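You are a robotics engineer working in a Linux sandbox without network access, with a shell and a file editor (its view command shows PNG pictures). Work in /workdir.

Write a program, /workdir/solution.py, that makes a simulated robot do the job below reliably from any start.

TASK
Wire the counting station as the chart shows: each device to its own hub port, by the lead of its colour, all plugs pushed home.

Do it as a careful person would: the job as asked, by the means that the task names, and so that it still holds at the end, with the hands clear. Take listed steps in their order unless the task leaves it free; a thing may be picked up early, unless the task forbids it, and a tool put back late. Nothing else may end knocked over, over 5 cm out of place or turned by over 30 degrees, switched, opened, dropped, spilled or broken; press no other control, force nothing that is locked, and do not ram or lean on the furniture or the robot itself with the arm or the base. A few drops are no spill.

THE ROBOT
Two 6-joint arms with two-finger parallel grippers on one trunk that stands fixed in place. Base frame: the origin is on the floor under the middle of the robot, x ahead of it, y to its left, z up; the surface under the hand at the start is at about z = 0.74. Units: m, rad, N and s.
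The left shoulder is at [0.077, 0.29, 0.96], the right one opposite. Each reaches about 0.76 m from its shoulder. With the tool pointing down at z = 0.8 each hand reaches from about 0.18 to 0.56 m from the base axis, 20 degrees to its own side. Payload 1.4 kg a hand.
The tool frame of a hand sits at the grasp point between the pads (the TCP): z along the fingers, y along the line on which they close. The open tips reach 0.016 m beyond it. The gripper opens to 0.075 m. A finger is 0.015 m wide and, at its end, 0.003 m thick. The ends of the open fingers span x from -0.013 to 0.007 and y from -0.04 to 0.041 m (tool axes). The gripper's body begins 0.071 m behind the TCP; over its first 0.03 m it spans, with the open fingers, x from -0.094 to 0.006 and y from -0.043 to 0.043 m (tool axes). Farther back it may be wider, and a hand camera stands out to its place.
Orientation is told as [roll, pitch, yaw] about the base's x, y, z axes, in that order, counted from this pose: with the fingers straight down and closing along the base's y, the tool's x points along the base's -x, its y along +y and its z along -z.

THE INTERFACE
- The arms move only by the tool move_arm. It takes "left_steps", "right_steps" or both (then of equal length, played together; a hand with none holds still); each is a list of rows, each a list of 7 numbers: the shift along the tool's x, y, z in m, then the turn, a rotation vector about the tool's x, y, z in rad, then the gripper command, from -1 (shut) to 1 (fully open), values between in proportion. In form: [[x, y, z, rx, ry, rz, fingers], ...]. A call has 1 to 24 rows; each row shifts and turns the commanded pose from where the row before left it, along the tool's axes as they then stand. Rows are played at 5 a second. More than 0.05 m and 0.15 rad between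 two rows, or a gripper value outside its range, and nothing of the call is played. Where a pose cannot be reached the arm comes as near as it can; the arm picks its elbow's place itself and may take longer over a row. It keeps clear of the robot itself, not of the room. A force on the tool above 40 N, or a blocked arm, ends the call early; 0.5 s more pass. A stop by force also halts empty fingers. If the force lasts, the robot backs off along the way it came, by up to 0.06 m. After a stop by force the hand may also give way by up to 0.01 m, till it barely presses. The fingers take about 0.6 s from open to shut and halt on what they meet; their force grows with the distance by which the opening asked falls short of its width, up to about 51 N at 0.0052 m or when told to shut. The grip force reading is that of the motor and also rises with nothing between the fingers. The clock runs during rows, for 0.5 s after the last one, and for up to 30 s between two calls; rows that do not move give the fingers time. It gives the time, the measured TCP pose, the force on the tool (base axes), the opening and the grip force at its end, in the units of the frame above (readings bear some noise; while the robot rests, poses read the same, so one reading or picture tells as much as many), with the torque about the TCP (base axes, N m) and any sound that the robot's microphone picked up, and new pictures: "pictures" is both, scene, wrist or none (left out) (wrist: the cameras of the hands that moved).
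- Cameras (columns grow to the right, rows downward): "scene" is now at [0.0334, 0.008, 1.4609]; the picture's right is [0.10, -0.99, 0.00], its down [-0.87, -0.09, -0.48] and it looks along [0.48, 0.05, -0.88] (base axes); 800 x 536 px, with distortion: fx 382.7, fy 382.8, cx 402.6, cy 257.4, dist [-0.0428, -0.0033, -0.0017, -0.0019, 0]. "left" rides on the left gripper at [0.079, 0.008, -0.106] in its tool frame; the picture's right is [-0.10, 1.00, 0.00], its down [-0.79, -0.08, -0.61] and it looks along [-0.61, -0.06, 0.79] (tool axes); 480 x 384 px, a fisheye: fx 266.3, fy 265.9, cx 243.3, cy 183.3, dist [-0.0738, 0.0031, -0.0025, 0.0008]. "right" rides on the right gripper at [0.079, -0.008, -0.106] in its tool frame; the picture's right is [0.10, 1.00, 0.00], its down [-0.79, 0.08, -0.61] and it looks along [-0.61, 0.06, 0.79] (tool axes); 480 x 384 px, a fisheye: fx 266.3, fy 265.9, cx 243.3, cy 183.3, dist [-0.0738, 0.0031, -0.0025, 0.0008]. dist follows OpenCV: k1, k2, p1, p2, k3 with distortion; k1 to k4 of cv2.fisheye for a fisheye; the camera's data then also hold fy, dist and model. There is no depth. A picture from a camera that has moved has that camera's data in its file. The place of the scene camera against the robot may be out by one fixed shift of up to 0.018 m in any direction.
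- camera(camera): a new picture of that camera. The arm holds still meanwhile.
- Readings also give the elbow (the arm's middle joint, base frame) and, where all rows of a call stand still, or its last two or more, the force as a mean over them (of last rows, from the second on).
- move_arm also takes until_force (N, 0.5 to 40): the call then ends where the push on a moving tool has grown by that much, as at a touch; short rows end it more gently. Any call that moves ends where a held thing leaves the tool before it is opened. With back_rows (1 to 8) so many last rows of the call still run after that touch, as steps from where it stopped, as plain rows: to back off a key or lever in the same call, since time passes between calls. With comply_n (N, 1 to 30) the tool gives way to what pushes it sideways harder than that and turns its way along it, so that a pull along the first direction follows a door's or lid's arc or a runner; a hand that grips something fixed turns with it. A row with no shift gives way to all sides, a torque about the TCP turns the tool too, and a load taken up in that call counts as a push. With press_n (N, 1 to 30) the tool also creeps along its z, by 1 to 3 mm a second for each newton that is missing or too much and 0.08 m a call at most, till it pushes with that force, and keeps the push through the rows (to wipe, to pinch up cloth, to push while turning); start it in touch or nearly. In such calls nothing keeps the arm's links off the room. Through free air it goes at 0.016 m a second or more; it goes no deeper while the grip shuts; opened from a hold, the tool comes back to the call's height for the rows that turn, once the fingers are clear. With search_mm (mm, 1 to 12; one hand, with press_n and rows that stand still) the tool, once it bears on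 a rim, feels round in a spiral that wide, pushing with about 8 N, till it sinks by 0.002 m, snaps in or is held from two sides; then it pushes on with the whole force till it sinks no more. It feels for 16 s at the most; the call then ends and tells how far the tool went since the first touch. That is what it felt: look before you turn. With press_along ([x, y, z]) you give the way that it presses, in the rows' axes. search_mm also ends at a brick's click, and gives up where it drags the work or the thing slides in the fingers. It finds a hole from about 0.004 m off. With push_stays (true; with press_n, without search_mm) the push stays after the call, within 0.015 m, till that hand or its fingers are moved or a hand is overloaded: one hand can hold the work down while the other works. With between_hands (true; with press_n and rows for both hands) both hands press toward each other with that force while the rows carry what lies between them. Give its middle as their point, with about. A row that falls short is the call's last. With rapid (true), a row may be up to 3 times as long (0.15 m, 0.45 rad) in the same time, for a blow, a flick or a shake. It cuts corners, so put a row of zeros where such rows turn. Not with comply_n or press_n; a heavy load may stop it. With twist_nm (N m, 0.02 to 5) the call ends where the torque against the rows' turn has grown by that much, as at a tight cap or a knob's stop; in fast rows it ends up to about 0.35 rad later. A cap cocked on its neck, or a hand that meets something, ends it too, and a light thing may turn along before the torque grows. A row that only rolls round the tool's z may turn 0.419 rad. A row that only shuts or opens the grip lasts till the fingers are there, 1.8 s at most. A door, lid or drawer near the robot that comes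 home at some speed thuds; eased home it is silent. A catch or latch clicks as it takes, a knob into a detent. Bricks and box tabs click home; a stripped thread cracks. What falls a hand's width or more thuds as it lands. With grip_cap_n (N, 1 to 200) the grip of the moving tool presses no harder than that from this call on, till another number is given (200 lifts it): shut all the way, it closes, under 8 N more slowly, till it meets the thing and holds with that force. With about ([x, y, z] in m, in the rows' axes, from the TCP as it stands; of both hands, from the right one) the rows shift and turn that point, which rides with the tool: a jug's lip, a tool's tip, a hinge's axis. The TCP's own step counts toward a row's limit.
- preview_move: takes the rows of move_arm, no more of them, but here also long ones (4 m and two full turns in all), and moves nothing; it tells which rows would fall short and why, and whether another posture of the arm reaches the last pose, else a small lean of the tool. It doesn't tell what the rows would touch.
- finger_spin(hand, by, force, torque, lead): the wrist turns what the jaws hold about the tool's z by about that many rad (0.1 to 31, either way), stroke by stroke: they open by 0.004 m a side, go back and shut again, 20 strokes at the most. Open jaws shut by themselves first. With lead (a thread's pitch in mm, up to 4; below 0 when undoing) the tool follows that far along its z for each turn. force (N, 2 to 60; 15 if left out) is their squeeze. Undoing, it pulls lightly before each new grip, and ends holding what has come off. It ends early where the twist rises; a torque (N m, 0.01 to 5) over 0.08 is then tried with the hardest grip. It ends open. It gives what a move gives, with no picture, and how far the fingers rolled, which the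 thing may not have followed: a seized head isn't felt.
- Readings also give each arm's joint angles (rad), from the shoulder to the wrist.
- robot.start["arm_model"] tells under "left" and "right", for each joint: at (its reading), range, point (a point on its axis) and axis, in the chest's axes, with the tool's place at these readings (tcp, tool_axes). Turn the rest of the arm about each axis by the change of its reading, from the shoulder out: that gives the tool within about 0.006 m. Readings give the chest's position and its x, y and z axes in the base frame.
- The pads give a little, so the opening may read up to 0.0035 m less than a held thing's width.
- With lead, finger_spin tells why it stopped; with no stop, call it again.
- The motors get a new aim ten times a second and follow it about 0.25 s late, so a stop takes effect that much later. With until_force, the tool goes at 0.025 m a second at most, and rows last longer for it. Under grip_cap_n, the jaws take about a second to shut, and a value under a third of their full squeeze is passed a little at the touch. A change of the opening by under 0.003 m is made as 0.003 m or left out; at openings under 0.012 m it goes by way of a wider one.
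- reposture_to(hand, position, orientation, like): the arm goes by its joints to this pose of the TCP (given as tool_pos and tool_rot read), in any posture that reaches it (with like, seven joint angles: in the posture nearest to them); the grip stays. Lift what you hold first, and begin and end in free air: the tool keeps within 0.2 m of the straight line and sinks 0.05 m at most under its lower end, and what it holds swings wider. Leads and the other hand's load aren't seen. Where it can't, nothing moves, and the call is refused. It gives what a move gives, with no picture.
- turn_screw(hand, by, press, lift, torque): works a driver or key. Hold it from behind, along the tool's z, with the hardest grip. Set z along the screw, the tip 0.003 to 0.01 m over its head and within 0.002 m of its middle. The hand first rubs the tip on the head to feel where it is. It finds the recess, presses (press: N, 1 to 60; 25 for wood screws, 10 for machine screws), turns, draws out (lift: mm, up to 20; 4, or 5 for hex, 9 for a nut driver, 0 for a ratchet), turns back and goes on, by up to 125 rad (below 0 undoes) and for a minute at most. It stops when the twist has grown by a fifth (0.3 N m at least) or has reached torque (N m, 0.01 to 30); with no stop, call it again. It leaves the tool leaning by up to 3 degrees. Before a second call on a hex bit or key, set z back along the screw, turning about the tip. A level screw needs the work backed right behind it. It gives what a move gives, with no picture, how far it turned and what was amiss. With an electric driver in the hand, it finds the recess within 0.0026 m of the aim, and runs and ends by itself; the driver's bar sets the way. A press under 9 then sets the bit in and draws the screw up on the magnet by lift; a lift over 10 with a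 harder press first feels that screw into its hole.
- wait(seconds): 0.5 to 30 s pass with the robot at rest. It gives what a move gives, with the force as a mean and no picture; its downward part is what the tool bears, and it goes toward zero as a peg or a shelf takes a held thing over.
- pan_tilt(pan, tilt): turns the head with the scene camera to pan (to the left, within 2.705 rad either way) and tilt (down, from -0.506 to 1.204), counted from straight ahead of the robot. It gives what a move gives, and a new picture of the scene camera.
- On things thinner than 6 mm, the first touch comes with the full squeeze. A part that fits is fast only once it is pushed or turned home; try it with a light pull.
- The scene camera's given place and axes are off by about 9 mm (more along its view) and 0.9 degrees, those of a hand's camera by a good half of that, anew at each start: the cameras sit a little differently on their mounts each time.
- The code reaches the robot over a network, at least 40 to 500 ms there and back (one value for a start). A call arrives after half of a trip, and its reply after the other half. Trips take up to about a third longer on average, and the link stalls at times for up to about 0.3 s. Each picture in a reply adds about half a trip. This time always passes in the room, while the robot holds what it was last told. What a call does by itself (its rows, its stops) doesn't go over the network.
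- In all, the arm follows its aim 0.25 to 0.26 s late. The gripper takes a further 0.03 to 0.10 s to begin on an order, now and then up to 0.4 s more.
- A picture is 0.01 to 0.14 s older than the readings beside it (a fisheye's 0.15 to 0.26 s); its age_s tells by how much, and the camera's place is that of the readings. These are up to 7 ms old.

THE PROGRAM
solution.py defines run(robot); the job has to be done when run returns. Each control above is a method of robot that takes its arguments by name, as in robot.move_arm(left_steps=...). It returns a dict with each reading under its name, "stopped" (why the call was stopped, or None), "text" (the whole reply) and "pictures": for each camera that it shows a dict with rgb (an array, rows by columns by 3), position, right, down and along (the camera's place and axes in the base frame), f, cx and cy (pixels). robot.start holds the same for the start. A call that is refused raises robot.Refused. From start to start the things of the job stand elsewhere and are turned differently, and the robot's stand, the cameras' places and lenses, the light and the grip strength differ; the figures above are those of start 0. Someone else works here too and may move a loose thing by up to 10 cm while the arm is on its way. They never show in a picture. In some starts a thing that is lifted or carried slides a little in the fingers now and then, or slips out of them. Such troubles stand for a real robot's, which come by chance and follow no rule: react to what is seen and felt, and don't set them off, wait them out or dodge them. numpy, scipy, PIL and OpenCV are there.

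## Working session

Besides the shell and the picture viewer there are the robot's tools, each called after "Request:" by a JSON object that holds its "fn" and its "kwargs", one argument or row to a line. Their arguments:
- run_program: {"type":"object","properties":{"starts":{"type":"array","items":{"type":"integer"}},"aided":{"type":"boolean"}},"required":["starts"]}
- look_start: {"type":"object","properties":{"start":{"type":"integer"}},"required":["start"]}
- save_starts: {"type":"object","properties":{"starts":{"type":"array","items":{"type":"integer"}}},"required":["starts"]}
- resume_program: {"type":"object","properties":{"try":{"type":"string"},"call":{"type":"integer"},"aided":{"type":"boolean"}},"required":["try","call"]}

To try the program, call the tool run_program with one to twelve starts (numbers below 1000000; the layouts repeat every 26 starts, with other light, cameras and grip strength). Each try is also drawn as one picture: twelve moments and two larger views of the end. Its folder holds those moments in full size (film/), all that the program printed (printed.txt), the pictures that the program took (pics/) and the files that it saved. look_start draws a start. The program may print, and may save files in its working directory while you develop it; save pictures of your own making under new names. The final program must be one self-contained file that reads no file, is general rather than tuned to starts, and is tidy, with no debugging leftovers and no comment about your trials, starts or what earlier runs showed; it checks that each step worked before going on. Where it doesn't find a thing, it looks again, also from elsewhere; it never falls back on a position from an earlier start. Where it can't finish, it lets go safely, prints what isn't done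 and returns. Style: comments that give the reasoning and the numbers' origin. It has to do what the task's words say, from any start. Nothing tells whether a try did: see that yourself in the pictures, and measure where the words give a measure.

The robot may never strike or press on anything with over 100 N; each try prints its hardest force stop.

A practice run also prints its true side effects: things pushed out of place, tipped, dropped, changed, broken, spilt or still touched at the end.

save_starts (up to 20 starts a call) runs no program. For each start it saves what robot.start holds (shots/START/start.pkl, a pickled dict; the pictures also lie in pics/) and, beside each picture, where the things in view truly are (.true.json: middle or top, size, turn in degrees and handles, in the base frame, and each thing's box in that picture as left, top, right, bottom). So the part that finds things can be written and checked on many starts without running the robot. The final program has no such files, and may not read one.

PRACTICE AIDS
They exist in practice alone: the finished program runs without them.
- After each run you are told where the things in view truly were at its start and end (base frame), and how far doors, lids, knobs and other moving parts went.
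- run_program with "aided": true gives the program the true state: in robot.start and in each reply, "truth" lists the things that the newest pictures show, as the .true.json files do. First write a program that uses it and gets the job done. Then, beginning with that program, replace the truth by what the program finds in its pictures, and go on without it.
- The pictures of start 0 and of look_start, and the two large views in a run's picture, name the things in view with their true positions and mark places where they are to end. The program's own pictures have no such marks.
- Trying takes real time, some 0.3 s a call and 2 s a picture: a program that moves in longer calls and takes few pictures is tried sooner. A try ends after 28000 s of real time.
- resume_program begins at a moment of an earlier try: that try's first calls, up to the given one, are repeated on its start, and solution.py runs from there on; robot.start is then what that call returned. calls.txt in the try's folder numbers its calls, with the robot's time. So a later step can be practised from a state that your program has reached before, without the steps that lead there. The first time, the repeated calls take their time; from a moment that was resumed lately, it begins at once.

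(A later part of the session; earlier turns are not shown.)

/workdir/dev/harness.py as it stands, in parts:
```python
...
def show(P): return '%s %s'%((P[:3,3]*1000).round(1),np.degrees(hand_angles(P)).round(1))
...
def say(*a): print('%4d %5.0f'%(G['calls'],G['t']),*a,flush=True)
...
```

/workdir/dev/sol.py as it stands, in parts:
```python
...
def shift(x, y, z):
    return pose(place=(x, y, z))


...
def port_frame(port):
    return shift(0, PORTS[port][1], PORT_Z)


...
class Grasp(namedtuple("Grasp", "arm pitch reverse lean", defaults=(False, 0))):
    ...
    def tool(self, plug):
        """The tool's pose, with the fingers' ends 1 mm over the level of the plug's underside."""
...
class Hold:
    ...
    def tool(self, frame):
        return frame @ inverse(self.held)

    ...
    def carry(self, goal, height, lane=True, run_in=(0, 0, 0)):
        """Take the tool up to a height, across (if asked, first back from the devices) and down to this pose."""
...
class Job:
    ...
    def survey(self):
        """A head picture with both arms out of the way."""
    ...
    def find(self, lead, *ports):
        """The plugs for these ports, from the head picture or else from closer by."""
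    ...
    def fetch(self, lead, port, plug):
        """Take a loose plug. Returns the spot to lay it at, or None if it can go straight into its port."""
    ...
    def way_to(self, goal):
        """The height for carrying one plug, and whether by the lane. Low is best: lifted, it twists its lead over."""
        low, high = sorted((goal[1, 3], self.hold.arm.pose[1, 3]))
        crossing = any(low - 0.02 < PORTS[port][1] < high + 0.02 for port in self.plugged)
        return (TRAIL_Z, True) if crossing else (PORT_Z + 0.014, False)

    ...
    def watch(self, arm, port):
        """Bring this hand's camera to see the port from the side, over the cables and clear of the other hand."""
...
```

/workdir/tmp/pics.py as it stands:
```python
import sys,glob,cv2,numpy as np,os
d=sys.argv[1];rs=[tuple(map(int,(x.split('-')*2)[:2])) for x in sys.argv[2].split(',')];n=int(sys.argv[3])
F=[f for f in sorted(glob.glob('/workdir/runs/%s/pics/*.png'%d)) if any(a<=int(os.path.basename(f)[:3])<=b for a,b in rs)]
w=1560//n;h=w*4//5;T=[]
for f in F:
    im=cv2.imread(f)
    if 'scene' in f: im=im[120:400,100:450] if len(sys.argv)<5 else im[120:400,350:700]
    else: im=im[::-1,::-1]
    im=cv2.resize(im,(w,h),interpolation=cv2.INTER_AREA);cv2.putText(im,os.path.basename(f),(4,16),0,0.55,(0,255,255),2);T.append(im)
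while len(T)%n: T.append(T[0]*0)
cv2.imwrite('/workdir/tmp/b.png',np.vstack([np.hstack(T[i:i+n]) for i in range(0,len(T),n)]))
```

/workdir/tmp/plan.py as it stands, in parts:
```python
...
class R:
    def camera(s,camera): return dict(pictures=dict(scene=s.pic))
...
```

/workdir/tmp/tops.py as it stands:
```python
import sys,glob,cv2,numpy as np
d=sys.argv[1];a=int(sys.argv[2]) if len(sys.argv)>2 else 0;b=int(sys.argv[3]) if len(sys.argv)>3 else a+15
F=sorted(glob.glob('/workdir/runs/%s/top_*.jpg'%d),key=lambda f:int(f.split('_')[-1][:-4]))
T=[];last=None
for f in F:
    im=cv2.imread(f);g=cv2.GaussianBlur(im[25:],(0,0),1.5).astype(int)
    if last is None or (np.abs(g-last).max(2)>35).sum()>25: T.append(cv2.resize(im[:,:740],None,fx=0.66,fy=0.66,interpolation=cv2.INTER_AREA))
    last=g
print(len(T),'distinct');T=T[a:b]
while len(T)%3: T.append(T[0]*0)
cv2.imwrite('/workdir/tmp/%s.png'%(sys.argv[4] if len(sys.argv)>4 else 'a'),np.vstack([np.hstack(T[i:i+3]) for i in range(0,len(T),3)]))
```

```bash
cd /workdir; cat tmp/res.sh; cat dev/harness.py; cat tmp/stub.py; cat dev/build.sh
```

```text
#!/bin/bash
# res.sh RUN CALL "code"
cat > /workdir/solution.py <<EOF
import sys; sys.path.insert(0,'/workdir/dev')
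from harness import *
def run(robot):
    try:
        job=start(robot,'/workdir/runs/$1/cp_$(printf %03d $2).pkl');L={l.colour:l for l in job.leads}
        $3
    finally: finish()
EOF
import resource,sys,pickle,time,traceback,os
sys.path.insert(0,'/workdir/dev')
import sol
from sol import *
np.set_printoptions(linewidth=200,suppress=True)
sys.stdout=open('log.txt','w',buffering=1) if '/runs/' in os.getcwd() else sys.stdout
REC=[];G=dict(verb=1,calls=0,t=0,job=None,img=0,truth=None)
def show(P): return '%s %s'%((P[:3,3]*1000).round(1),np.degrees(hand_angles(P)).round(1))
def showp(P): return '%s %s'%((P[:3,3]*1000).round(1),np.degrees(Rotation.from_matrix(P[:3,:3]).as_euler('xyz')).round(1))
def desc(p): return 'None' if p is None else '%s %s%s(%4.0f,%4.0f,%4.0f) s%.0f f%.2f m%.2f'%(p.colour,p.kind,'^%.0f'%np.degrees(p.roll) if abs(p.roll)>0.07 else '',*(p.middle[:2]*1000),np.degrees(heading(p.frame)),p.score,p.fill,p.match)
def say(*a): print('%4d %5.0f'%(G['calls'],G['t']),*a,flush=True)
class Spy:
    def __init__(s,r): s.r=r;s.start=r.start;s.Refused=r.Refused
    def __getattr__(s,k):
        f=getattr(s.r,k)
        def g(**kw):
            if G['calls']>G.get('limit',640): raise SystemExit
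            r=f(**kw);G['calls']+=1;G['t']=r.get('t',G['t'])
            if r.get('stopped') or r.get('heard') or 'out of reach' in r['text']: say('   !',k,r.get('stopped'),r.get('heard'),[l for l in r['text'].split('\n') if 'reach' in l or ': ' not in l])
            if 'truth' in r and r['truth']: G['truth']=r['truth']
            return r
        return g
def wrapm(cls,name,after=None,before=None):
    f=getattr(cls,name)
    def g(self,*a,**k):
        if before: before(self,*a,**k)
        r=f(self,*a,**k)
        if after: after(self,r,*a,**k)
        return r
    setattr(cls,name,g)
def overlay(view,plugs,name,centre=None,Z=4,W=130,H=110,pts=None):
    u=view.project(plugs[0].middle if centre is None else centre)
    x0,y0=int(u[0]-W/2),int(u[1]-H/2)
    im=cv2.getRectSubPix(view.lens['rgb'],(W,H),(float(np.clip(x0+(W-1)/2,0,479)),float(np.clip(y0+(H-1)/2,0,383))))
    im=cv2.resize(im[:,:,::-1],None,fx=Z,fy=Z,interpolation=cv2.INTER_CUBIC)
    f=lambda px:((px-[x0,y0]+0.5)*Z-0.5)
    for p in plugs:
        for q in f(p.outline(view)[1]): cv2.circle(im,tuple(np.round(q).astype(int)),1,(255,255,255),-1)
        m=view.project(apply(p.frame,p.shape.metal));cv2.polylines(im,[np.round(f(m[hull(m)])).astype(np.int32)],True,(255,0,255),1)
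    if pts is not None:
        for q in f(view.project(pts)): cv2.circle(im,tuple(np.round(q).astype(int)),2,(0,255,255),-1)
    im=np.ascontiguousarray(im[::-1,::-1]) if view.lens['model']=='fisheye' else im
    cv2.putText(im,'%d c%d %s'%(G['img'],G['calls'],name),(5,18),0,0.6,(0,255,255),2)
    cv2.imwrite('ov_%03d_%03d.jpg'%(G['calls'],G['img']),im);G['img']+=1
def topview(view,name):
    y,x=np.meshgrid(np.arange(0.58,-0.6,-0.0015),np.arange(0.14,-0.27,-0.0015))
    u=view.project(np.stack([x,y,0*x+0.004],-1)).astype(np.float32)
    im=cv2.remap(view.lens['rgb'],u[...,0],u[...,1],cv2.INTER_CUBIC)[:,:,::-1].copy()
    cv2.putText(im,name,(5,18),0,0.6,(0,255,255),2)
    return im
def a_look(arm,v,*a,**k):
    G['view']=v
    REC.append(dict(kind='look',call=G['calls'],side=arm.side,lens={k:x for k,x in v.lens.items() if k!='rgb'},pose=v.pose.copy(),tool=arm.pose,mount=arm.mount,marks=v.marks,joints=arm.joints,read=arm.read,command=arm.command))
wrapm(Arm,'look',a_look)
def a_play(arm,r,*a,**k):
    G['F']=arm.base[:3,:3]@r.get(arm.side+'_force',[0,0,0])
    if G['verb']>1: say('     ',arm.side[0],show(arm.pose),'lag',((arm.read[:3,3]-arm.command[:3,3])*1000).round(1),'F',G['F'].round(1),'w',arm.width)
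wrapm(Arm,'play',a_play)
def checkpoint(job):
    r=job.robot;job.robot=None
    for a in job.arms: a.robot=None
    pickle.dump((job,G['calls']),open('cp_%03d.pkl'%G['calls'],'wb'))
    job.robot=r
    for a in job.arms: a.robot=r
def slim(v):
    v.rgb=v.value=v.tints=v.masks=None
def a_survey(job,r):
    say('SURVEY home',sorted(job.home))
    cv2.imwrite('top_%03d.jpg'%G['calls'],topview(job.view,'call %d'%G['calls']))
    keep=job.view;import copy;job.view=copy.copy(keep);slim(job.view)
    for a in job.arms: slim(a.eye)
    checkpoint(job);job.view=keep
wrapm(Job,'survey',a_survey)
wrapm(Job,'loose_plugs',lambda j,r,l,v,*a:(say('  sees',v.lens['model'][:4],*map(desc,r.values())),[overlay(v,[p for p in r.values() if p],'hover',Z=2,W=260,H=220) for _ in [0] if v.lens['model']=='fisheye' and any(r.values())]))
wrapm(Pair,'found_again',lambda p,r,v,*a:say('  pair',desc(r),'w %.1f gap %.1f'%(r.shape.width*1000,r.gap*1000),r.tidy))
wrapm(Hold,'part',None,lambda h,p:(say('  part',*map(desc,p.plugs),'gap %.1f'%(p.gap*1000)),overlay(G['view'],p.plugs,'part')))
wrapm(Plug,'found_again',lambda p,r,v,*a:(say('  hover',desc(r),'tilt %.0f'%np.degrees(tilt(r.frame)),'off',((r.middle-p.middle)*1000).round(1),'marks',v.marks),overlay(v,[r],'hover')))
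wrapm(Hold,'carry',None,lambda h,g,*a,**k:say('  carry',h.arm.side,h.plug.kind,show(g),a))
wrapm(Job,'detour',lambda j,r,*a,**k:say('  detour',r[0].arm.side,'pitch',r[0].pitch,'rev',r[0].reverse,'lean',r[0].lean,'->',show(r[1])))
_att=Job.attempt
def att(self,step,*a):
    def inner(*a):
        try: step(*a)
        except Trouble: raise
        except Exception:
            traceback.print_exc(file=sys.stdout);raise
    return _att(self,inner,*a)
Job.attempt=att
def whole(robot):
    init=Job.__init__
    def grab(self,r): init(self,r);G['job']=self
    Job.__init__=grab
    try: sol.run(Spy(robot))
    finally: finish()
wrapm(Hold,'take',lambda h,r:(say('  took',h.arm.side,'pitch',h.grasp[1:],desc(h.plug),'w %.1f'%(h.arm.width*1000),'held',showp(h.held),'end in plug',(apply(inverse(h.held),FINGER_END)*1000).round(1)),overlay(G['view'],getattr(h.plug,'plugs',[h.plug]),'take')))
def a_measure(h,r,*a):
    v=G['view'];e=apply(inverse(port_frame(h.port))@h.plug.frame,[h.plug.shape.tip,0,0])
    say('    tip',h.plug.kind,(e*1000).round(1),'rpy',np.degrees(Rotation.from_matrix(h.plug.frame[:3,:3]).as_euler('xyz')).round(1),'m%.2f'%h.plug.match,'end',(apply(inverse(h.held),FINGER_END)*1000).round(1)[::2],'p%.1f'%np.degrees(Rotation.from_matrix(h.held[:3,:3]).as_euler('xyz'))[1],'F',G['F'].round(0),'marks',v.marks)
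    REC[-1].update(plug=(h.plug.colour,h.plug.kind,h.plug.frame.copy()),holder=h.arm.pose,port=h.port,width=h.arm.width)
    overlay(v,[h.plug],'tip',pts=apply(port_frame(h.port),[[0,0,0]]),Z=6,W=86,H=73)
wrapm(Hold,'measure',a_measure)
def a_insp(j,p,v,hid,port):
    say('  inspect',port,'none' if p is None else 'x %.1f m%.2f'%(p.frame[0,3]*1000,p.match),'marks',v.marks)
    overlay(v,[p or Plug(j.station.colours[port],PORTS[port][2],port_frame(port))],'inspect',Z=6,W=86,H=73)
wrapm(Job,'seated',a_insp)
wrapm(Hold,'joints',None,lambda h,*a,**k:k.get('force',0)>8 and k.get('lean')==(0,0) and G.get('lastpush')!=G['calls'] and not G.update(lastpush=G['calls']) and say('    push',h.plug.kind,k['force']))
def a_prep(job,r):
    for a in job.arms: say('cal',a.side,len(a.sightings),a.fingertip_pixels() is not None,np.degrees(a.errors[:6]).round(1))
    say('station',showp(job.station.frame))
wrapm(Job,'prepare',a_prep)
def start(robot,cp=None):
    spy=Spy(robot)
    if cp:
        job,G['calls']=pickle.load(open(cp,'rb'));job.robot=spy;job.__dict__.setdefault('failed',set())
        for a in job.arms: a.robot=spy;a.__dict__.setdefault('squeeze',14)
    else:
        job=Job(spy);job.prepare()
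    G['job']=job
    return job
def finish():
    pickle.dump(REC,open('rec.pkl','wb'))
    say('END home',sorted(G['job'].home) if G['job'] else None,'cpu %.0f'%time.process_time(),'MB',resource.getrusage(0).ru_maxrss//1000)
def spy_fit(cls):
    f=cls.fit_lying
    def g(self,view,doubt,hidden=None if cls is Plug else 0):
        top=isinstance(doubt,tuple) and not G.get('infit')
        if top: G['infit']=1
        try:
            r=f(self,view,doubt,hidden)
            if top:
                loose=f(self,view,0.0025,hidden)
                say('  takefit',self.kind,'along',doubt[0],'marks',view.marks,'m %.2f loose %.2f'%(r.match,loose.match),'moved',((r.middle-self.middle)*1000).round(1),((loose.middle-self.middle)*1000).round(1),[(round(p.match,2),round(p.support)) for p in getattr(r,'plugs',[r])])
                pickle.dump((self,view.lens,view.pose,view.marks,(hidden>0.5),doubt,G['job'].hold.grasp[1:],G['job'].hold.arm.pose),open('tf_%03d.pkl'%G['calls'],'wb'))
            return r
        finally:
            if top: G['infit']=0
    cls.fit_lying=g
spy_fit(Plug);spy_fit(Pair)
import sys; sys.path.insert(0,'/workdir/dev')
import harness
def run(robot):
    harness.whole(robot)
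#!/bin/bash
cd /workdir/dev; cat p[0-9]_*.py > sol.py
```

```bash
cd /workdir; cat runs/048_start5022/log.txt | cut -c1-200 | grep -v "sees\|SURVEY\|takefit" | head -220
```

```text
  20    40 cal left 6 True [ 0.3 -0.3 -0.1  0.2  0.   1.1]
  20    40 cal right 5 True [-0.6  0.1  0.8  2.4  0.5  4.9]
  20    40 station [455.1   7.5 740. ] [ 0.   0.  -1.1]
  23    46   hover red flat(-111,  65, -86) s0 f0.00 m0.91 tilt -1 off [ 0.7 -0.4 -1.1] marks 201
  23    46   hover red square(-159,  62, -86) s0 f0.00 m0.93 tilt 0 off [ 0.5  0.6 -0.8] marks 201
  23    46   pair red pair(-135,  63, -86) s0 f0.00 m0.91 w 64.1 gap 31.9 True
  26    56   took left pitch (-0.6, False, 0) red pair(-134,  63, -86) s0 f0.00 m0.76 w 31.0 held [-9.1  0.  20.5] [179.9 -34.4 180. ] end in plug [-14.2   0.   -4.2]
  26    56   carry left pair [ -56.9 -100.    29. ] [ -0.  -34.4  -0. ] (0.1,)
  31    66   part red flat( -59, -94,  -6) s0 f0.00 m0.81 red square( -55,-112,   3) s0 f0.00 m0.90 gap 1.9
  43    88   hover blue flat( -85,-179, 106) s0 f0.00 m0.90 tilt -5 off [ 0.3 -0.2 -0.1] marks 125
  43    88   hover blue jack( -39,-165, 106) s0 f0.00 m0.97 tilt -1 off [-0.1  1.2 -0.5] marks 125
  43    88   pair blue pair( -63,-173, 106) s0 f0.00 m0.90 w 61.4 gap 34.6 True
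  47    98   took right pitch (-0.6, True, 0) blue pair( -64,-173, 106) s0 f0.00 m0.77 w 26.2 held [10.3  0.   6.6] [-179.7   34.4   -0. ] end in plug [-9.7 -0.  -4.8]
  47    98   carry right pair [-88.7  23.7  29. ] [ -0.  -34.4 111.2] (0.1,)
  53   113   part blue flat( -87,  36, -69) s0 f0.00 m0.63 blue jack(-101,  30, -66) s0 f0.00 m0.63 gap 2.0
  64   133   hover blue flat( -74,  26, -72) s0 f0.00 m0.95 tilt 3 off [ 0.7  0.6 -0.2] marks 242
  64   133   hover blue jack(-111,  11, -67) s0 f0.00 m0.97 tilt 1 off [ 0.6  0.6 -0. ] marks 242
  64   133   pair blue pair( -91,  19, -70) s0 f0.00 m0.95 w 52.6 gap 26.0 True
  68   143   took left pitch (-0.3, False, 0) blue pair( -90,  19, -70) s0 f0.00 m0.59 w 26.2 held [-13.    0.   16.3] [-179.9  -17.1 -180. ] end in plug [-17.3  -0.   -5. ]
  68   143   carry left pair [-52.   32.   29.8] [ -0.  -17.2   0. ] (0.1,)
  73   153   part blue flat( -51,  36,  -2) s0 f0.00 m0.95 blue jack( -51,  22,   2) s0 f0.00 m0.66 gap 1.3
  89   177   hover red flat( -44, -90,  -9) s0 f0.00 m0.96 tilt 2 off [-1.8  0.4  0.5] marks 300
  94   185   took right pitch (-0.7, False, 0) red flat( -43, -90,  -9) s0 f0.00 m0.87 w 15.8 held [-12.1   0.   24.1] [180.  -39.9 180. ] end in plug [-18.3   0.   -4.8]
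  94   185   carry right flat [-51.8 -66.   44.7] [  0.  -39.9   0. ] (0.048, False)
  99   191     tip flat [-17.6  -2.4   1.4] rpy [-0.3 -0.2 -0.4] m0.59 end [-19.1  -4.4] p-39.5 F [1. 1. 0.] marks 187
 101   193     tip flat [-5.4  2.8 -0. ] rpy [ 0.2 -0.1  0.5] m0.36 end [-19.1  -4.4] p-39.5 F [-0. -1.  0.] marks 177
 103   197     tip flat [ 1.  -0.   0.4] rpy [-0.2  0.3  0.3] m0.50 end [-19.1  -4.4] p-39.6 F [-6. -0.  1.] marks 159
 103   197     push flat 12
 105   200     tip flat [ 2.5 -0.3 -0.1] rpy [0.  0.5 0. ] m0.61 end [-19.   -4.5] p-40.2 F [-2. -0.  0.] marks 164
 105   200     push flat 19
 106   205    ! move_arm None snap []
 112   215   inspect 5 x -0.0 m0.79 marks 357
 116   224   hover red square( -35,-121,  -9) s0 f0.00 m0.95 tilt 2 off [-1.5  0.2  0.3] marks 286
 121   231   took right pitch (-0.7, False, 0) red square( -35,-121,  -9) s0 f0.00 m0.79 w 13.8 held [-12.1   0.   23. ] [180.  -39.6 180. ] end in plug [-17.6   0.   -5.5]
 121   231   carry right square [ -55.  -165.1   44. ] [  0.  -39.6   0. ] (0.048, False)
 126   238     tip square [-16.4   1.3   2.9] rpy [ 0.1  0.  -0.2] m0.78 end [-18.2  -5.5] p-39.8 F [-1.  0. -0.] marks 208
 128   240     tip square [-4.2 -0.4 -1. ] rpy [ 0.   1.7 -0.2] m0.81 end [-19.2  -5.1] p-41.5 F [-1. -0.  0.] marks 200
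 130   244     tip square [ 4.3 -0.6 -0.5] rpy [ 0.1 -0.5 -0.2] m0.67 end [-19.2  -5. ] p-41.2 F [-5. -2. -2.] marks 181
 130   244     push square 12
 132   247     tip square [ 7.2  0.  -0.4] rpy [-0.  -0.6 -0.5] m0.54 end [-19.2  -5.1] p-41.1 F [-1.  0. -1.] marks 173
 132   247     push square 19
 134   252     tip square [ 8.6 -0.6 -0.2] rpy [ 0.1 -0.8 -0.4] m0.74 end [-19.3  -5.3] p-40.8 F [-0. -0. -2.] marks 173
 134   252     push square 25
 135   258    ! move_arm stopped in row 24 (right hand): the arm was blocked; the commanded pose is now the measured one snap []
 142   270   inspect 6 x -0.1 m0.83 marks 291
 146   279   hover blue flat( -30,  42,  -3) s0 f0.00 m0.95 tilt -1 off [-1.3 -0.1  0.4] marks 281
 151   287   took left pitch (-0.7, False, 0) blue flat( -30,  42,  -3) s0 f0.00 m0.91 w 15.8 held [-11.5   0.   25.1] [180. -44. 180.] end in plug [-18.2   0.   -4.9]
 151   287   carry left flat [-52.7  66.   44.1] [  0. -44.   0.] (0.048, False)
 156   293     tip flat [-17.8  -2.   -0.1] rpy [-0.  -0.7 -0.4] m0.94 end [-20.   -4.6] p-42.8 F [2. 0. 1.] marks 176
 158   295     tip flat [-2.5  0.1  1.2] rpy [ 0.1 -1.2  0. ] m0.85 end [-20.8  -4.2] p-41.7 F [-2.  0.  0.] marks 160
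 160   299     tip flat [ 3.5  0.2 -0.4] rpy [0.  0.3 0.1] m0.91 end [-20.8  -3.9] p-42.3 F [-5.  1. -1.] marks 159
 160   299     push flat 12
 162   302     tip flat [ 5.3  0.1 -0.7] rpy [0.  0.5 0.2] m0.90 end [-20.8  -4.2] p-43.0 F [-2. -1. -0.] marks 158
 162   302     push flat 19
 163   307    ! move_arm None snap []
 169   317   inspect 2 x -0.2 m0.81 marks 328
 173   326   hover blue jack( -33,   7,  -6) s0 f0.00 m0.93 tilt 1 off [-1.   0.2  0.6] marks 313
 178   333   took left pitch (-0.7, False, 0) blue jack( -32,   7,  -6) s0 f0.00 m0.81 w 8.9 held [-11.3   0.   24.8] [180.  -42.3 180. ] end in plug [-18.    0.   -4.5]
 178   333   carry left jack [-57.1 180.6  44.7] [  0.  -42.3   0. ] (0.085, True)
 183   342     tip jack [-13.9  -0.3   2.8] rpy [ 0.1 -2.3  0.3] m0.85 end [-21.3  -4.1] p-40.1 F [-1. -1.  0.] marks 192
 185   345     tip jack [-3.9 -0.6  1.2] rpy [-0.2 -1.   0.2] m0.86 end [-21.1  -3.9] p-39.4 F [-1.  0.  1.] marks 193
 187   349     tip jack [4.2 0.3 0.1] rpy [-0.  -0.5  0.1] m0.89 end [-21.2  -3.7] p-39.3 F [-4. -0. -2.] marks 188
 187   349     push jack 12
 189   352     tip jack [ 8.4  0.4 -0.5] rpy [-0.4  0.3  0.3] m0.92 end [-21.1  -4.2] p-40.4 F [-0. -0. -2.] marks 185
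 189   352     push jack 19
 190   358    ! move_arm None snap []
 196   369   inspect 1 x -1.4 m0.94 marks 259
 200   378   hover yellow flat( -88,-310,-142) s0 f0.00 m0.96 tilt 3 off [-0.9 -0.7  0.6] marks 69
 200   378   hover yellow slim(-116,-272,-143) s0 f0.00 m0.96 tilt 0 off [-0.7  1.3  0.4] marks 69
 200   378   pair yellow pair(-101,-292,-143) s0 f0.00 m0.96 w 63.2 gap 33.1 True
 204   389   took right pitch (-0.3, True, 0) yellow pair(-102,-292,-143) s0 f0.00 m0.94 w 29.3 held [14.4  0.   7.7] [-179.9   17.4   -0. ] end in plug [-11.5  -0.   -5.1]
 204   389   carry right pair [ -93.7 -252.5   29.8] [  0.  -17.2 -99.8] (0.2,)
 210   404   part yellow flat(-102,-258,  76) s0 f0.00 m0.77 yellow slim^-17( -84,-257,  94) s0 f0.00 m0.85 gap 2.8
 221   425   hover yellow flat(-112,-245,  86) s0 f0.00 m0.96 tilt -1 off [-1.1 -0.9  0.6] marks 87
 221   425   hover yellow slim^5( -73,-250,  91) s0 f0.00 m0.96 tilt 0 off [-0.9 -0.3  0.7] marks 87
 221   425   pair yellow pair( -94,-247,  89) s0 f0.00 m0.96 w 54.3 gap 23.9 True
 225   436   took right pitch (-0.3, False, 0) yellow pair( -94,-250,  89) s0 f0.00 m0.91 w 29.4 held [-10.3   0.   16. ] [179.9 -17.1 180. ] end in plug [-14.6   0.   -4.5]
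 225   436   carry right pair [ -73.3 -257.3   29.8] [  0.  -17.2  28.6] (0.1,)
 230   445   part yellow flat( -77,-249,  31) s0 f0.00 m0.84 yellow slim( -72,-269,  52) s0 f0.00 m0.90 gap 3.3
 241   464   hover yellow slim( -59,-281,  40) s0 f0.00 m0.94 tilt 1 off [-2.9 -2.3  1.6] marks 197
 245   471   took right pitch (-0.7, False, 0) yellow slim( -59,-280,  41) s0 f0.00 m0.92 w 11.7 held [-9.8  0.  23.4] [180.  -39.8 180. ] end in plug [-16.1   0.   -3.8]
 245   471   carry right slim [ -47.5 -290.4   45.7] [  0.  -39.8   0. ] (0.048, False)
 250   479     tip slim [-17.4  -0.   -1.2] rpy [-0.   0.7  0.1] m0.85 end [-18.4  -2.9] p-40.1 F [-1.  2. -1.] marks 139
 252   482     tip slim [-3.9  2.2 -0.6] rpy [0.1 0.3 0.2] m0.85 end [-19.1  -3. ] p-40.3 F [1. 1. 0.] marks 126
 254   486     tip slim [ 1.9 -0.5 -0.5] rpy [-0.   0.5  0.1] m0.81 end [-19.1  -2.3] p-40.7 F [-8.  0.  1.] marks 117
 254   486     push slim 12
 256   489     tip slim [ 2.9 -0.6 -0.4] rpy [ 0.  -0.2 -0. ] m0.81 end [-19.2  -2.5] p-40.5 F [ 1.  1. -2.] marks 115
 256   489     push slim 19
 257   495    ! move_arm None snap []
 263   506   inspect 7 x -0.6 m0.84 marks 214
 267   514   hover yellow flat( -70,-208,  65) s0 f0.00 m0.78 tilt 20 off [0.3 2.3 2.2] marks 184
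 271   523   took right pitch (-0.7, False, 0) yellow flat( -70,-206,  65) s0 f0.00 m0.66 w 15.9 held [-11.4   0.   22.8] [180.  -33.7 180. ] end in plug [-17.4   0.   -3.4]
 271   523   carry right flat [-49.1 -22.   46.6] [  0.  -33.7   0. ] (0.085, True)
 276   532     tip flat [-18.1  -3.3   2.7] rpy [-0.9 -3.2  0.1] m0.55 end [-16.4  -3.6] p-30.6 F [0. 1. 1.] marks 152
 278   534     tip flat [-7.8 -0.7  2. ] rpy [-0.4 -6.1  0. ] m0.70 end [-14.9  -4.4] p-24.5 F [-0. -1.  0.] marks 126
 280   539     tip flat [1.6 1.4 1.3] rpy [-0.3  0.5  0.2] m0.71 end [-14.9  -4.5] p-24.9 F [-7. -1.  1.] marks 125
 280   539     push flat 12
 282   542     tip flat [1.6 1.5 0.3] rpy [-0.1  0.4 -0.1] m0.70 end [-14.8  -4.3] p-25.2 F [-2.  1.  1.] marks 130
 284   546     tip flat [1.7 0.4 0.8] rpy [-0.7  0.4 -0. ] m0.80 end [-14.7  -4.5] p-25.5 F [-6. -1. -0.] marks 128
 284   546     push flat 12
 286   550     tip flat [1.9 0.1 0. ] rpy [-0.5 -0.3 -0.2] m0.71 end [-14.7  -4.3] p-25.1 F [-1. -0. -1.] marks 135
 286   550     push flat 19
 288   554     tip flat [ 5.8 -0.8 -1.3] rpy [-0.6 -0.9 -0.7] m0.71 end [-14.7  -4.3] p-25.0 F [-3. -2.  0.] marks 135
 288   554     push flat 25
 289   561    ! move_arm stopped in row 24 (right hand): the arm was blocked; the commanded pose is now the measured one None []
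 292   562     tip flat [ 6.1 -0.7 -1.4] rpy [-0.2 -0.5 -0.7] m0.66 end [-14.6  -4.4] p-25.2 F [0. 0. 0.] marks 131
 292   562     push flat 30
 293   566    ! move_arm stopped in row 20 (right hand): the arm was blocked (hand on something outside); the commanded pose is now the measured one None []
 296   568     tip flat [ 1.3 -7.1 -1.3] rpy [-0.5  2.2 -0.9] m0.62 end [-14.6  -4.8] p-25.3 F [0. 0. 0.] marks 141
 298   572     tip flat [ 1.  -2.7 -2.3] rpy [-2.  -0.6  0.8] m0.68 end [-14.6  -4.8] p-25.5 F [-9. -0.  1.] marks 124
 300   577     tip flat [ 3.6 -1.1 -0.7] rpy [-1.9 -1.8  0.8] m0.68 end [-14.6  -4.7] p-25.2 F [-7. -1.  0.] marks 132
 300   577     push flat 12
 302   580     tip flat [ 4.4 -1.1 -0.8] rpy [-2.3 -1.2  1.1] m0.63 end [-14.6  -4.6] p-25.4 F [-4.  0.  1.] marks 129
 302   580     push flat 19
 304   585     tip flat [ 5.  -0.7 -0.6] rpy [-2.1 -1.3  1. ] m0.65 end [-14.5  -4.6] p-25.2 F [-5. -2. -1.] marks 128
 304   585     push flat 25
 305   591    ! move_arm stopped in row 24 (right hand): the arm was blocked; the commanded pose is now the measured one None []
 308   592     tip flat [ 6.3 -0.9 -0.3] rpy [-0.8 -1.8  0.8] m0.64 end [-14.6  -4.6] p-24.8 F [0. 0. 0.] marks 135
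 308   592     push flat 30
 309   597    ! move_arm stopped in row 19 (right hand): the force on the tool passed its limit at 40 N (the readings are from after the stop); the commanded pose is now the measured one None []
 312   598     tip flat [ 5.6 -1.1 -0.3] rpy [ 0.  -1.  -0.5] m0.60 end [-14.6  -4.6] p-24.4 F [0. 0. 0.] marks 133
 314   602     tip flat [ 5.3 -1.2  0.2] rpy [-1.2 -2.2 -0.2] m0.70 end [-14.6  -4.8] p-24.0 F [-7. -1. -1.] marks 129
 314   602     push flat 12
 316   606     tip flat [ 5.3 -1.2  0.3] rpy [-1.4 -1.7  0.3] m0.59 end [-14.6  -4.8] p-23.7 F [-5. -0.  0.] marks 133
 316   606     push flat 19
 318   610     tip flat [ 5.7 -0.8  0.6] rpy [-1.3 -2.2  0.1] m0.57 end [-14.7  -4.7] p-23.3 F [-4.  0. -1.] marks 134
 318   610     push flat 25
 319   617    ! move_arm stopped in row 24 (right hand): the arm was blocked (hand on something outside); the commanded pose is now the measured one None []
 322   618     tip flat [ 6.  -0.9  0.5] rpy [-0.6 -2.2 -0.2] m0.57 end [-14.7  -4.8] p-23.1 F [0. 0. 0.] marks 136
 322   618     push flat 30
 323   622    ! move_arm stopped in row 18 (right hand): the force on the tool passed its limit at 40 N (the readings are from after the stop); the commanded pose is now the measured one None []
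 326   623     tip flat [ 4.2 -1.4  0.3] rpy [ 0.3 -0.3 -0.7] m0.58 end [-14.6  -4.8] p-23.6 F [0. 0. 0.] marks 138
 328   628     tip flat [ 1.1 -4.   2.4] rpy [-2.2 -0.4  0.3] m0.52 end [-14.6  -4.8] p-23.8 F [-8. -2.  0.] marks 144
 330   632     tip flat [ 1.2 -2.5  4.2] rpy [-2.4 -0.5  0.1] m0.64 end [-14.6  -5.2] p-24.2 F [-10.  -1.   2.] marks 142
 332   637     tip flat [ 1.  -3.4 -1.8] rpy [-2.8 -0.7  0.1] m0.65 end [-14.6  -5.1] p-24.0 F [-10.  -2.   1.] marks 122
 334   642     tip flat [ 0.9 -3.2 -2.5] rpy [-2.9  0.3 -0. ] m0.73 end [-14.5  -4.9] p-24.7 F [-8. -1. -1.] marks 128
 336   647     tip flat [1.2 1.3 1.4] rpy [-2.5 -0.1  0.6] m0.60 end [-14.5  -4.9] p-25.3 F [-6.  0. -0.] marks 129
 336   647     push flat 12
 338   651     tip flat [1.2 1.  0.4] rpy [-2.1 -0.6  0.7] m0.58 end [-14.5  -4.9] p-25.3 F [-4.  0.  1.] marks 125
 340   655     tip flat [ 1.2 -1.8 -2. ] rpy [-3.  -0.4  0.1] m0.71 end [-14.4  -5.2] p-25.4 F [-8. -1. -1.] marks 122
 342   660     tip flat [1.3 1.1 0.9] rpy [-2.7 -0.4  0.6] m0.65 end [-14.3  -5.1] p-25.6 F [-9. -1.  1.] marks 126
 342   660     push flat 12
 344   663     tip flat [ 1.3  1.3 -0.1] rpy [-2.5 -0.4  0.4] m0.70 end [-14.3  -4.9] p-25.7 F [-4. -1.  0.] marks 127
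 346   668     tip flat [1.5 2.1 1.6] rpy [-2.4 -0.6  0.7] m0.66 end [-14.3  -4.8] p-26.0 F [-8. -0.  1.] marks 123
 348   672     tip flat [ 0.9 -1.9 -2.6] rpy [-3.  -0.8  0.2] m0.73 end [-14.2  -4.6] p-25.7 F [-9. -0. -0.] marks 115
 350   677     tip flat [1.4 1.2 1.9] rpy [-2.8 -0.1  0.6] m0.71 end [-14.1  -4.6] p-26.2 F [-9. -1.  0.] marks 124
 350   677     push flat 12
 352   681     tip flat [1.1 1.3 0.7] rpy [-2.5  0.4  0.7] m0.76 end [-14.   -4.4] p-27.0 F [-5.  0.  1.] marks 126
 354   685     tip flat [1.1 1.8 0.8] rpy [-2.6 -1.   0.5] m0.69 end [-14.   -4.5] p-26.8 F [-9. -1.  1.] marks 120
Setback: the tip does not find the port
 362   700   inspect 4 none marks 333
 365   704   detour right pitch -0.6 rev False lean -1 -> [-78.4  11.8  19.7] [-13.9 -33.6  49.2]
 366   710   hover yellow flat^-21( -36, -26,  25) s0 f0.00 m0.84 tilt 2 off [-3.3 -0.6  3.6] marks 282
 370   718   took right pitch (-0.6, False, -1) yellow flat^-19( -35, -25,  22) s0 f0.00 m0.77 w 15.9 held [-8.7  0.  28.6] [180.  -40.6 180. ] end in plug [-18.7   0.    0.7]
 370   718   carry right flat [-78.4  11.8  34.7] [-13.9 -33.6  49.2] (0.048, False)
 380   735   hover yellow flat^-14( -73, -16,  39) s0 f0.00 m0.83 tilt 4 off [-2.8 -0.7  3.3] marks 265
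 385   743   took right pitch (-0.7, False, 0) yellow flat^-13( -73, -15,  39) s0 f0.00 m0.83 w 15.8 held [-7.3  0.  24.4] [180. -43. 180.] end in plug [-14.8   0.   -2.3]
 385   743   carry right flat [-49.  -22.   46.8] [  0. -43.   0.] (0.048, False)
 390   750     tip flat [-17.9  -1.9  -0.4] rpy [-0.3 -0.7  0.3] m0.69 end [-16.   -2.3] p-42.0 F [ 0. -0.  0.] marks 175
 392   752     tip flat [-3.5 -0.6  2.3] rpy [ 0.1 -2.  -0.2] m0.79 end [-15.8  -2.3] p-40.4 F [ 0. -0.  1.] marks 119
 394   756     tip flat [ 2.5 -0.6 -0. ] rpy [-0.4 -0.5  0.1] m0.61 end [-15.8  -2.2] p-39.9 F [-6. -1.  0.] marks 108
 394   756     push flat 12
 396   759     tip flat [ 4.  -0.6  0.5] rpy [-0.1 -1.5 -0.4] m0.64 end [-15.8  -2.2] p-38.9 F [-4. -1.  4.] marks 109
 396   759     push flat 19
 397   764    ! move_arm None snap []
 403   774   inspect 4 x 0.5 m0.49 marks 324
 407   784   hover green flat( -57, 398, 150) s0 f0.00 m0.87 tilt -1 off [-1.3 -0.9 -0.5] marks 89
 407   784   hover green barrel( -33, 441, 149) s0 f0.00 m0.95 tilt -0 off [-2.7  0.  -0.1] marks 89
 407   784   pair green pair( -46, 418, 150) s0 f0.00 m0.87 w 62.6 gap 35.0 True
 411   794   took left pitch (-0.3, True, 0) green pair( -49, 419, 150) s0 f0.00 m0.78 w 27.3 held [14.5  0.   8.9] [179.9  17.4   0. ] end in plug [-11.2   0.   -3.9]
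 411   794   carry left pair [-85.7 347.9  29.8] [  0.  -17.2 122.7] (0.2,)
 417   811   part green flat( -81, 355, -57) s0 f0.00 m0.00 green barrel( -94, 347, -57) s0 f0.00 m0.00 gap 2.0
 428   830   hover green flat( -67, 354, -58) s0 f0.00 m0.92 tilt 2 off [-1.6  1.5  0.3] marks 117
 428   830   hover green barrel(-101, 332, -56) s0 f0.00 m0.94 tilt 1 off [-0.9 -0.1  0.6] marks 117
 428   830   pair green pair( -83, 344, -57) s0 f0.00 m0.92 w 54.8 gap 27.2 True
 432   841   took left pitch (-0.6, False, 0) green pair( -82, 343, -57) s0 f0.00 m0.53 w 27.1 held [-9.8  0.  21.4] [179.6 -34.2 180. ] end in plug [-15.3   0.   -3.9]
 432   841   carry left pair [-77.6 354.5  29. ] [  0.  -34.4 -28.6] (0.1,)
 437   850   part green flat( -70, 359, -28) s0 f0.00 m0.00 green barrel( -77, 345, -28) s0 f0.00 m0.00 gap 2.0
 444   858    ! move_arm stopped in row 1 (left hand): the force on the tool passed its limit at 40 N (the readings are from after the stop); the commanded pose is now the measured one None []
 451   870   hover green barrel( -81, 338, -32) s0 f0.00 m0.92 tilt 1 off [-2.   1.7  0.1] marks 186
 456   878   took left pitch (-0.7, False, 0) green barrel( -81, 338, -33) s0 f0.00 m0.55 w 9.7 held [-10.6   0.   24.4] [180. -42. 180.] end in plug [-17.2   0.   -4.2]
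 456   878   carry left barrel [-51.1 317.2  45. ] [  0. -42.   0.] (0.048, False)
 461   886     tip barrel [-18.4   0.   -1.3] rpy [-0.5 -0.7 -0. ] m0.69 end [-19.1  -3.5] p-40.9 F [ 0. -0. -0.] marks 95
 463   889     tip barrel [-3.4  0.7  0.6] rpy [ 0.2 -0.5 -0.4] m0.81 end [-20.1  -3.3] p-40.5 F [-0.  0. -0.] marks 90
 465   893     tip barrel [ 3.3  0.9 -1. ] rpy [0.2 0.5 0.3] m0.67 end [-20.   -3.2] p-41.0 F [-5. -0. -1.] marks 89
 465   893     push barrel 12
 467   897     tip barrel [ 5.4  1.1 -1.6] rpy [0.2 0.9 0.1] m0.76 end [-20.   -3.1] p-41.8 F [-2. -1. -1.] marks 86
 467   897     push barrel 19
 469   902     tip barrel [ 6.2  1.  -1.6] rpy [0.4 0.2 0.3] m0.81 end [-19.9  -2.8] p-42.1 F [ 0.  2. -2.] marks 87
 469   902     push barrel 25
 470   908    ! move_arm stopped in row 24 (left hand): the arm was blocked; the commanded pose is now the measured one snap []
 477   920   inspect 0 x -2.3 m0.95 marks 194
 481   927   hover green flat( -52, 377, -34) s0 f0.00 m0.84 tilt -1 off [-1.8  1.7 -0.3] marks 124
 486   935   took left pitch (-0.7, False, 0) green flat^5( -52, 377, -35) s0 f0.00 m0.68 w 15.8 held [-9.4  0.  24.7] [180.  -45.6 180. ] end in plug [-16.3   0.   -4.2]
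 486   935   carry left flat [-51.3  22.   44.5] [  0.  -45.6   0. ] (0.085, True)
 491   945     tip flat [-17.5   0.4   3.8] rpy [-0.4 -4.   0.2] m0.95 end [-15.4  -3.9] p-41.7 F [ 1. -0. -0.] marks 152
 493   947     tip flat [-3.8 -1.4 -0.1] rpy [ 0.1  1.2 -0.4] m0.90 end [-16.2  -3.4] p-43.2 F [-0. -0.  0.] marks 114
 495   951     tip flat [ 2.7  0.1 -0.3] rpy [ 0.2 -0.7  0.1] m0.79 end [-16.2  -3.2] p-42.5 F [-6.  1. -1.] marks 115
 495   951     push flat 12
 497   954     tip flat [ 5.   1.  -0.5] rpy [ 0.3 -0.5  0.3] m0.76 end [-16.3  -3.2] p-42.5 F [-3.  1.  1.] marks 112
 497   954     push flat 19
 498   959    ! move_arm None snap []
 504   969   inspect 3 x 0.0 m0.89 marks 286
 505   972   inspect 0 x -1.9 m0.93 marks 181
 505   972   inspect 1 x -1.1 m0.95 marks 181
 506   974   inspect 2 x -0.5 m0.85 marks 286
 506   974   inspect 3 x 0.0 m0.90 marks 286
 509   983   inspect 4 x -0.2 m0.54 marks 310
 509   983   inspect 5 x -0.6 m0.78 marks 310
 510   985   inspect 6 x -0.2 m0.87 marks 207
 510   985   inspect 7 x -0.0 m0.94 marks 207
All eight plugs are home.
 512   989 END home [0, 1, 2, 3, 4, 5, 6, 7] cpu 70 MB 203
```

```bash
cd /workdir; python3 tmp/tops.py 048_start5022; ls runs/048_start5022/pics/*.png | xargs -n1 basename | tr '\n' ' ' | cut -c1500-4500
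```

```text
17 distinct
14_left.png 315_right.png 316_left.png 317_right.png 319_left.png 320_right.png 321_left.png 322_right.png 323_left.png 324_right.png 325_left.png 326_right.png 327_left.png 330_right.png 331_left.png 335_right.png 336_left.png 337_right.png 338_left.png 339_right.png 340_left.png 341_right.png 342_left.png 343_right.png 344_left.png 347_right.png 348_left.png 352_right.png 353_left.png 354_right.png 355_left.png 356_right.png 357_left.png 358_right.png 359_left.png 362_right.png 363_left.png 366_right.png 367_left.png 368_right.png 369_left.png 370_right.png 372_left.png 373_right.png 374_left.png 375_right.png 376_left.png 377_right.png 378_left.png 379_right.png 380_left.png 381_right.png 382_left.png 383_right.png 384_left.png 385_right.png 386_left.png 387_right.png 389_left.png 390_right.png 391_left.png 392_right.png 393_left.png 394_right.png 395_left.png 396_right.png 397_left.png 405_right.png 409_scene.png 410_right.png 412_right.png 423_scene.png 424_right.png 427_right.png 433_right.png 434_left.png 435_right.png 436_left.png 437_right.png 438_left.png 439_right.png 440_left.png 441_right.png 448_right.png 451_scene.png 452_left.png 455_left.png 462_left.png 473_scene.png 474_left.png 477_left.png 483_left.png 495_scene.png 496_scene.png 497_left.png 500_left.png 506_left.png 507_right.png 508_left.png 509_right.png 510_left.png 511_right.png 512_left.png 513_right.png 514_left.png 515_right.png 524_left.png 527_scene.png 528_left.png 531_left.png 537_left.png 538_right.png 539_left.png 540_right.png 541_left.png 542_right.png 543_left.png 544_right.png 545_left.png 551_left.png 552_left.png 553_left.png 557_right.png 558_right.png 
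```

View /workdir/tmp/a.png

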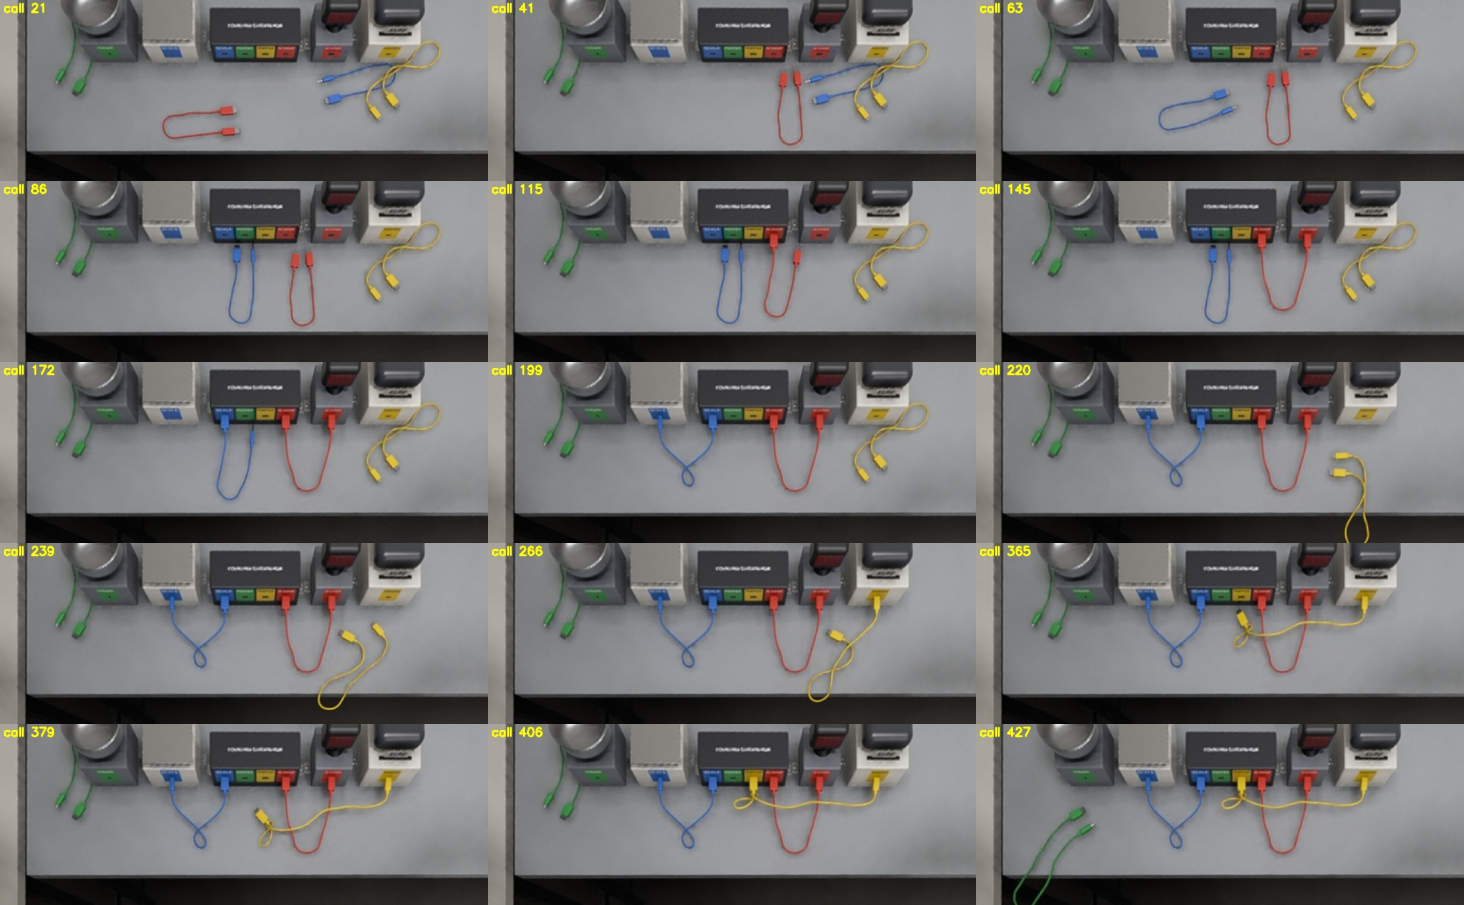

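```bash
cd /workdir; cat > tmp/exp1.py <<'EOF'
def exp(job,L,G,robot):
    from sol import np,shift,port_frame,LANE_X,TRAIL_Z,inverse
    import harness
    lead=L['yellow'];job.survey()
    left=job.arms[0]
    plug,=job.find(lead,4)
    job.fetch(lead,4,plug)
    job.watch(left,3)
    hold=job.hold;arm=hold.arm
    goal=hold.tool(shift(-0.018-hold.plug.shape.tip,0,0)@port_frame(4))
    play=arm.play
    def stepwise(rows,picture=False,may_stop=False):
        for i in range(0,len(rows),2):
            r=play(rows[i:i+2],True,may_stop)
            job.robot.camera(camera='left')
            harness.say('at',harness.show(arm.pose),G['F'].round(1))
        return r
    arm.play=stepwise
    hold.carry(goal,*job.way_to(goal))
EOF
bash tmp/res.sh 048_start77777 270 "sys.path.insert(0,'/workdir/tmp');import exp1;exp1.exp(job,L,G,robot)"; cat solution.py
```

```text
import sys; sys.path.insert(0,'/workdir/dev')
from harness import *
def run(robot):
    try:
        job=start(robot,'/workdir/runs/048_start77777/cp_270.pkl');L={l.colour:l for l in job.leads}
        sys.path.insert(0,'/workdir/tmp');import exp1;exp1.exp(job,L,G,robot)
    finally: finish()
```

Request:
{"fn": "resume_program", "kwargs": {
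  "try": "048_start77777",
  "call": 270
}}

```text
start 77777: the program ran to its end; ended at 673 s after 29 calls; force stops 0; side effects: count yellow lead a is still touched; picture: runs/049_start77777/film.png
truly, at the start (base frame, m): green lead middle [0.447, 0.378, 0.742]; green flat plug middle [0.335, 0.29, 0.745], turned 93.0 degrees; green barrel plug middle [0.333, 0.338, 0.745], turned 93.0 degrees; blue lead middle [0.425, -0.231, 0.742]; blue flat plug middle [0.376, -0.151, 0.745], turned 20.0 degrees; blue jack plug middle [0.42, -0.133, 0.745], turned 20.0 degrees; red lead middle [0.385, 0.212, 0.742]; red flat plug middle [0.361, 0.123, 0.745], turned 150.0 degrees; red square plug middle [0.319, 0.146, 0.746], turned 150.0 degrees; yellow lead middle [0.532, -0.375, 0.742]; yellow flat plug middle [0.408, -0.41, 0.745], turned 104.0 degrees; yellow slim plug middle [0.397, -0.363, 0.744], turned 104.0 degrees; blank block middle [0.378, -0.591, 0.75], turned -13.0 degrees; figure five block middle [0.436, -0.591, 0.752], turned -84.0 degrees; letter f block middle [0.376, -0.649, 0.752], turned -78.0 degrees; letter r block middle [0.439, -0.644, 0.752], turned -76.0 degrees
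truly, at the end (base frame, m): green lead middle [0.447, 0.378, 0.742]; green flat plug middle [0.335, 0.29, 0.745], turned 93.0 degrees; green barrel plug middle [0.333, 0.338, 0.745], turned 93.0 degrees; blue lead middle [0.37, 0.132, 0.759]; blue flat plug middle [0.446, 0.076, 0.775], turned -90.0 degrees; blue jack plug middle [0.448, 0.19, 0.776], turned -90.0 degrees; red lead middle [0.369, -0.068, 0.77]; red flat plug middle [0.444, -0.054, 0.777], turned -97.0 degrees; red square plug middle [0.446, -0.153, 0.776], turned -96.0 degrees; yellow lead middle [0.323, -0.145, 0.758]; yellow flat plug middle [0.421, -0.01, 0.777], turned -89.0 degrees; yellow slim plug middle [0.445, -0.28, 0.776], turned -90.0 degrees; wiring chart middle [0.782, 0.05, 0.873], turned -101.0 degrees
```

```bash
cd /workdir; cat runs/049_start77777/log.txt | cut -c1-160; ls runs/049_start77777/pics/*.png | xargs -n1 basename | tr '\n' ' '; python3 tmp/pics.py 049_start77777 0-999 5 r
```

```text
 271     0 SURVEY home [1, 2, 5, 6, 7]
 271     0   sees radi yellow flat( -59,-232,  27) s528 f0.84 m0.88
 272   638   hover yellow flat( -62,-233,  27) s0 f0.00 m0.96 tilt 2 off [-2.1 -1.5  0.9] marks 209
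 274   641   takefit flat along 0.0003 marks 216 m 0.94 loose 0.94 moved [ 0.2 -0.1 -0.9] [-0.5 -0.4 -0.7] [(np.float64(0.94), 53)]
 276   646   took right pitch (-0.7, False, 0) yellow flat( -61,-233,  27) s0 f0.00 m0.94 w 15.8 held [-9.7  0.  22.9] [180.  -40.8 180. ] end in plug [-15.6   
 277   650   carry right flat [-49.3 -22.   45. ] [  0.  -40.8   0. ] (0.085, True)
 279   651 at [ -70.2 -238.    47.9] [  0.1 -38.7  26.9] [-0.1  0.1 -0.8]
 281   653 at [ -70.8 -237.9   81.2] [  0.1 -38.6  27.2] [ 0.6  0.7 -1. ]
 283   655 at [ -94.2 -239.4   82.4] [  0.2 -38.7  27.1] [ 0.5 -0.7 -0.4]
 285   657 at [ -89.8 -201.9   84.4] [  0.2 -39.   22.1] [-0.3 -0.6 -1.3]
 287   660 at [ -79.7 -161.8   84.5] [  0.2 -39.7  17.2] [-1.1  0.3  0.1]
 289   662 at [ -69.8 -122.3   83.6] [ -0.1 -39.8  12.4] [-0.7  0.  -0.1]
 291   664 at [-62.  -82.8  84.7] [  0.2 -40.6   7.4] [-1.2 -2.   0.4]
 293   666 at [-53.5 -42.3  85.7] [  0.2 -40.5   2.5] [-1.5 -0.6  0.7]
 295   668 at [-50.3 -22.9  85.7] [  0.4 -40.9  -0.2] [-0.9 -0.8  0. ]
 297   670 at [-48.6 -21.   61.8] [  0.4 -40.9  -0.2] [-0.5  0.2  0.3]
 299   672 at [-48.8 -21.2  47.5] [  0.3 -40.8  -0.2] [0.5 1.  0. ]
 299   672 END home [1, 2, 5, 6, 7] cpu 2 MB 150
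316_scene.png 317_scene.png 318_right.png 320_right.png 324_right.png 325_left.png 326_right.png 327_left.png 328_right.png 329_left.png 330_right.png 331_left.png 332_right.png 333_left.png 334_right.png 335_left.png 336_right.png 337_left.png 338_right.png 339_left.png 340_right.png 342_left.png 343_right.png 344_left.png 345_right.png 346_left.png 
```

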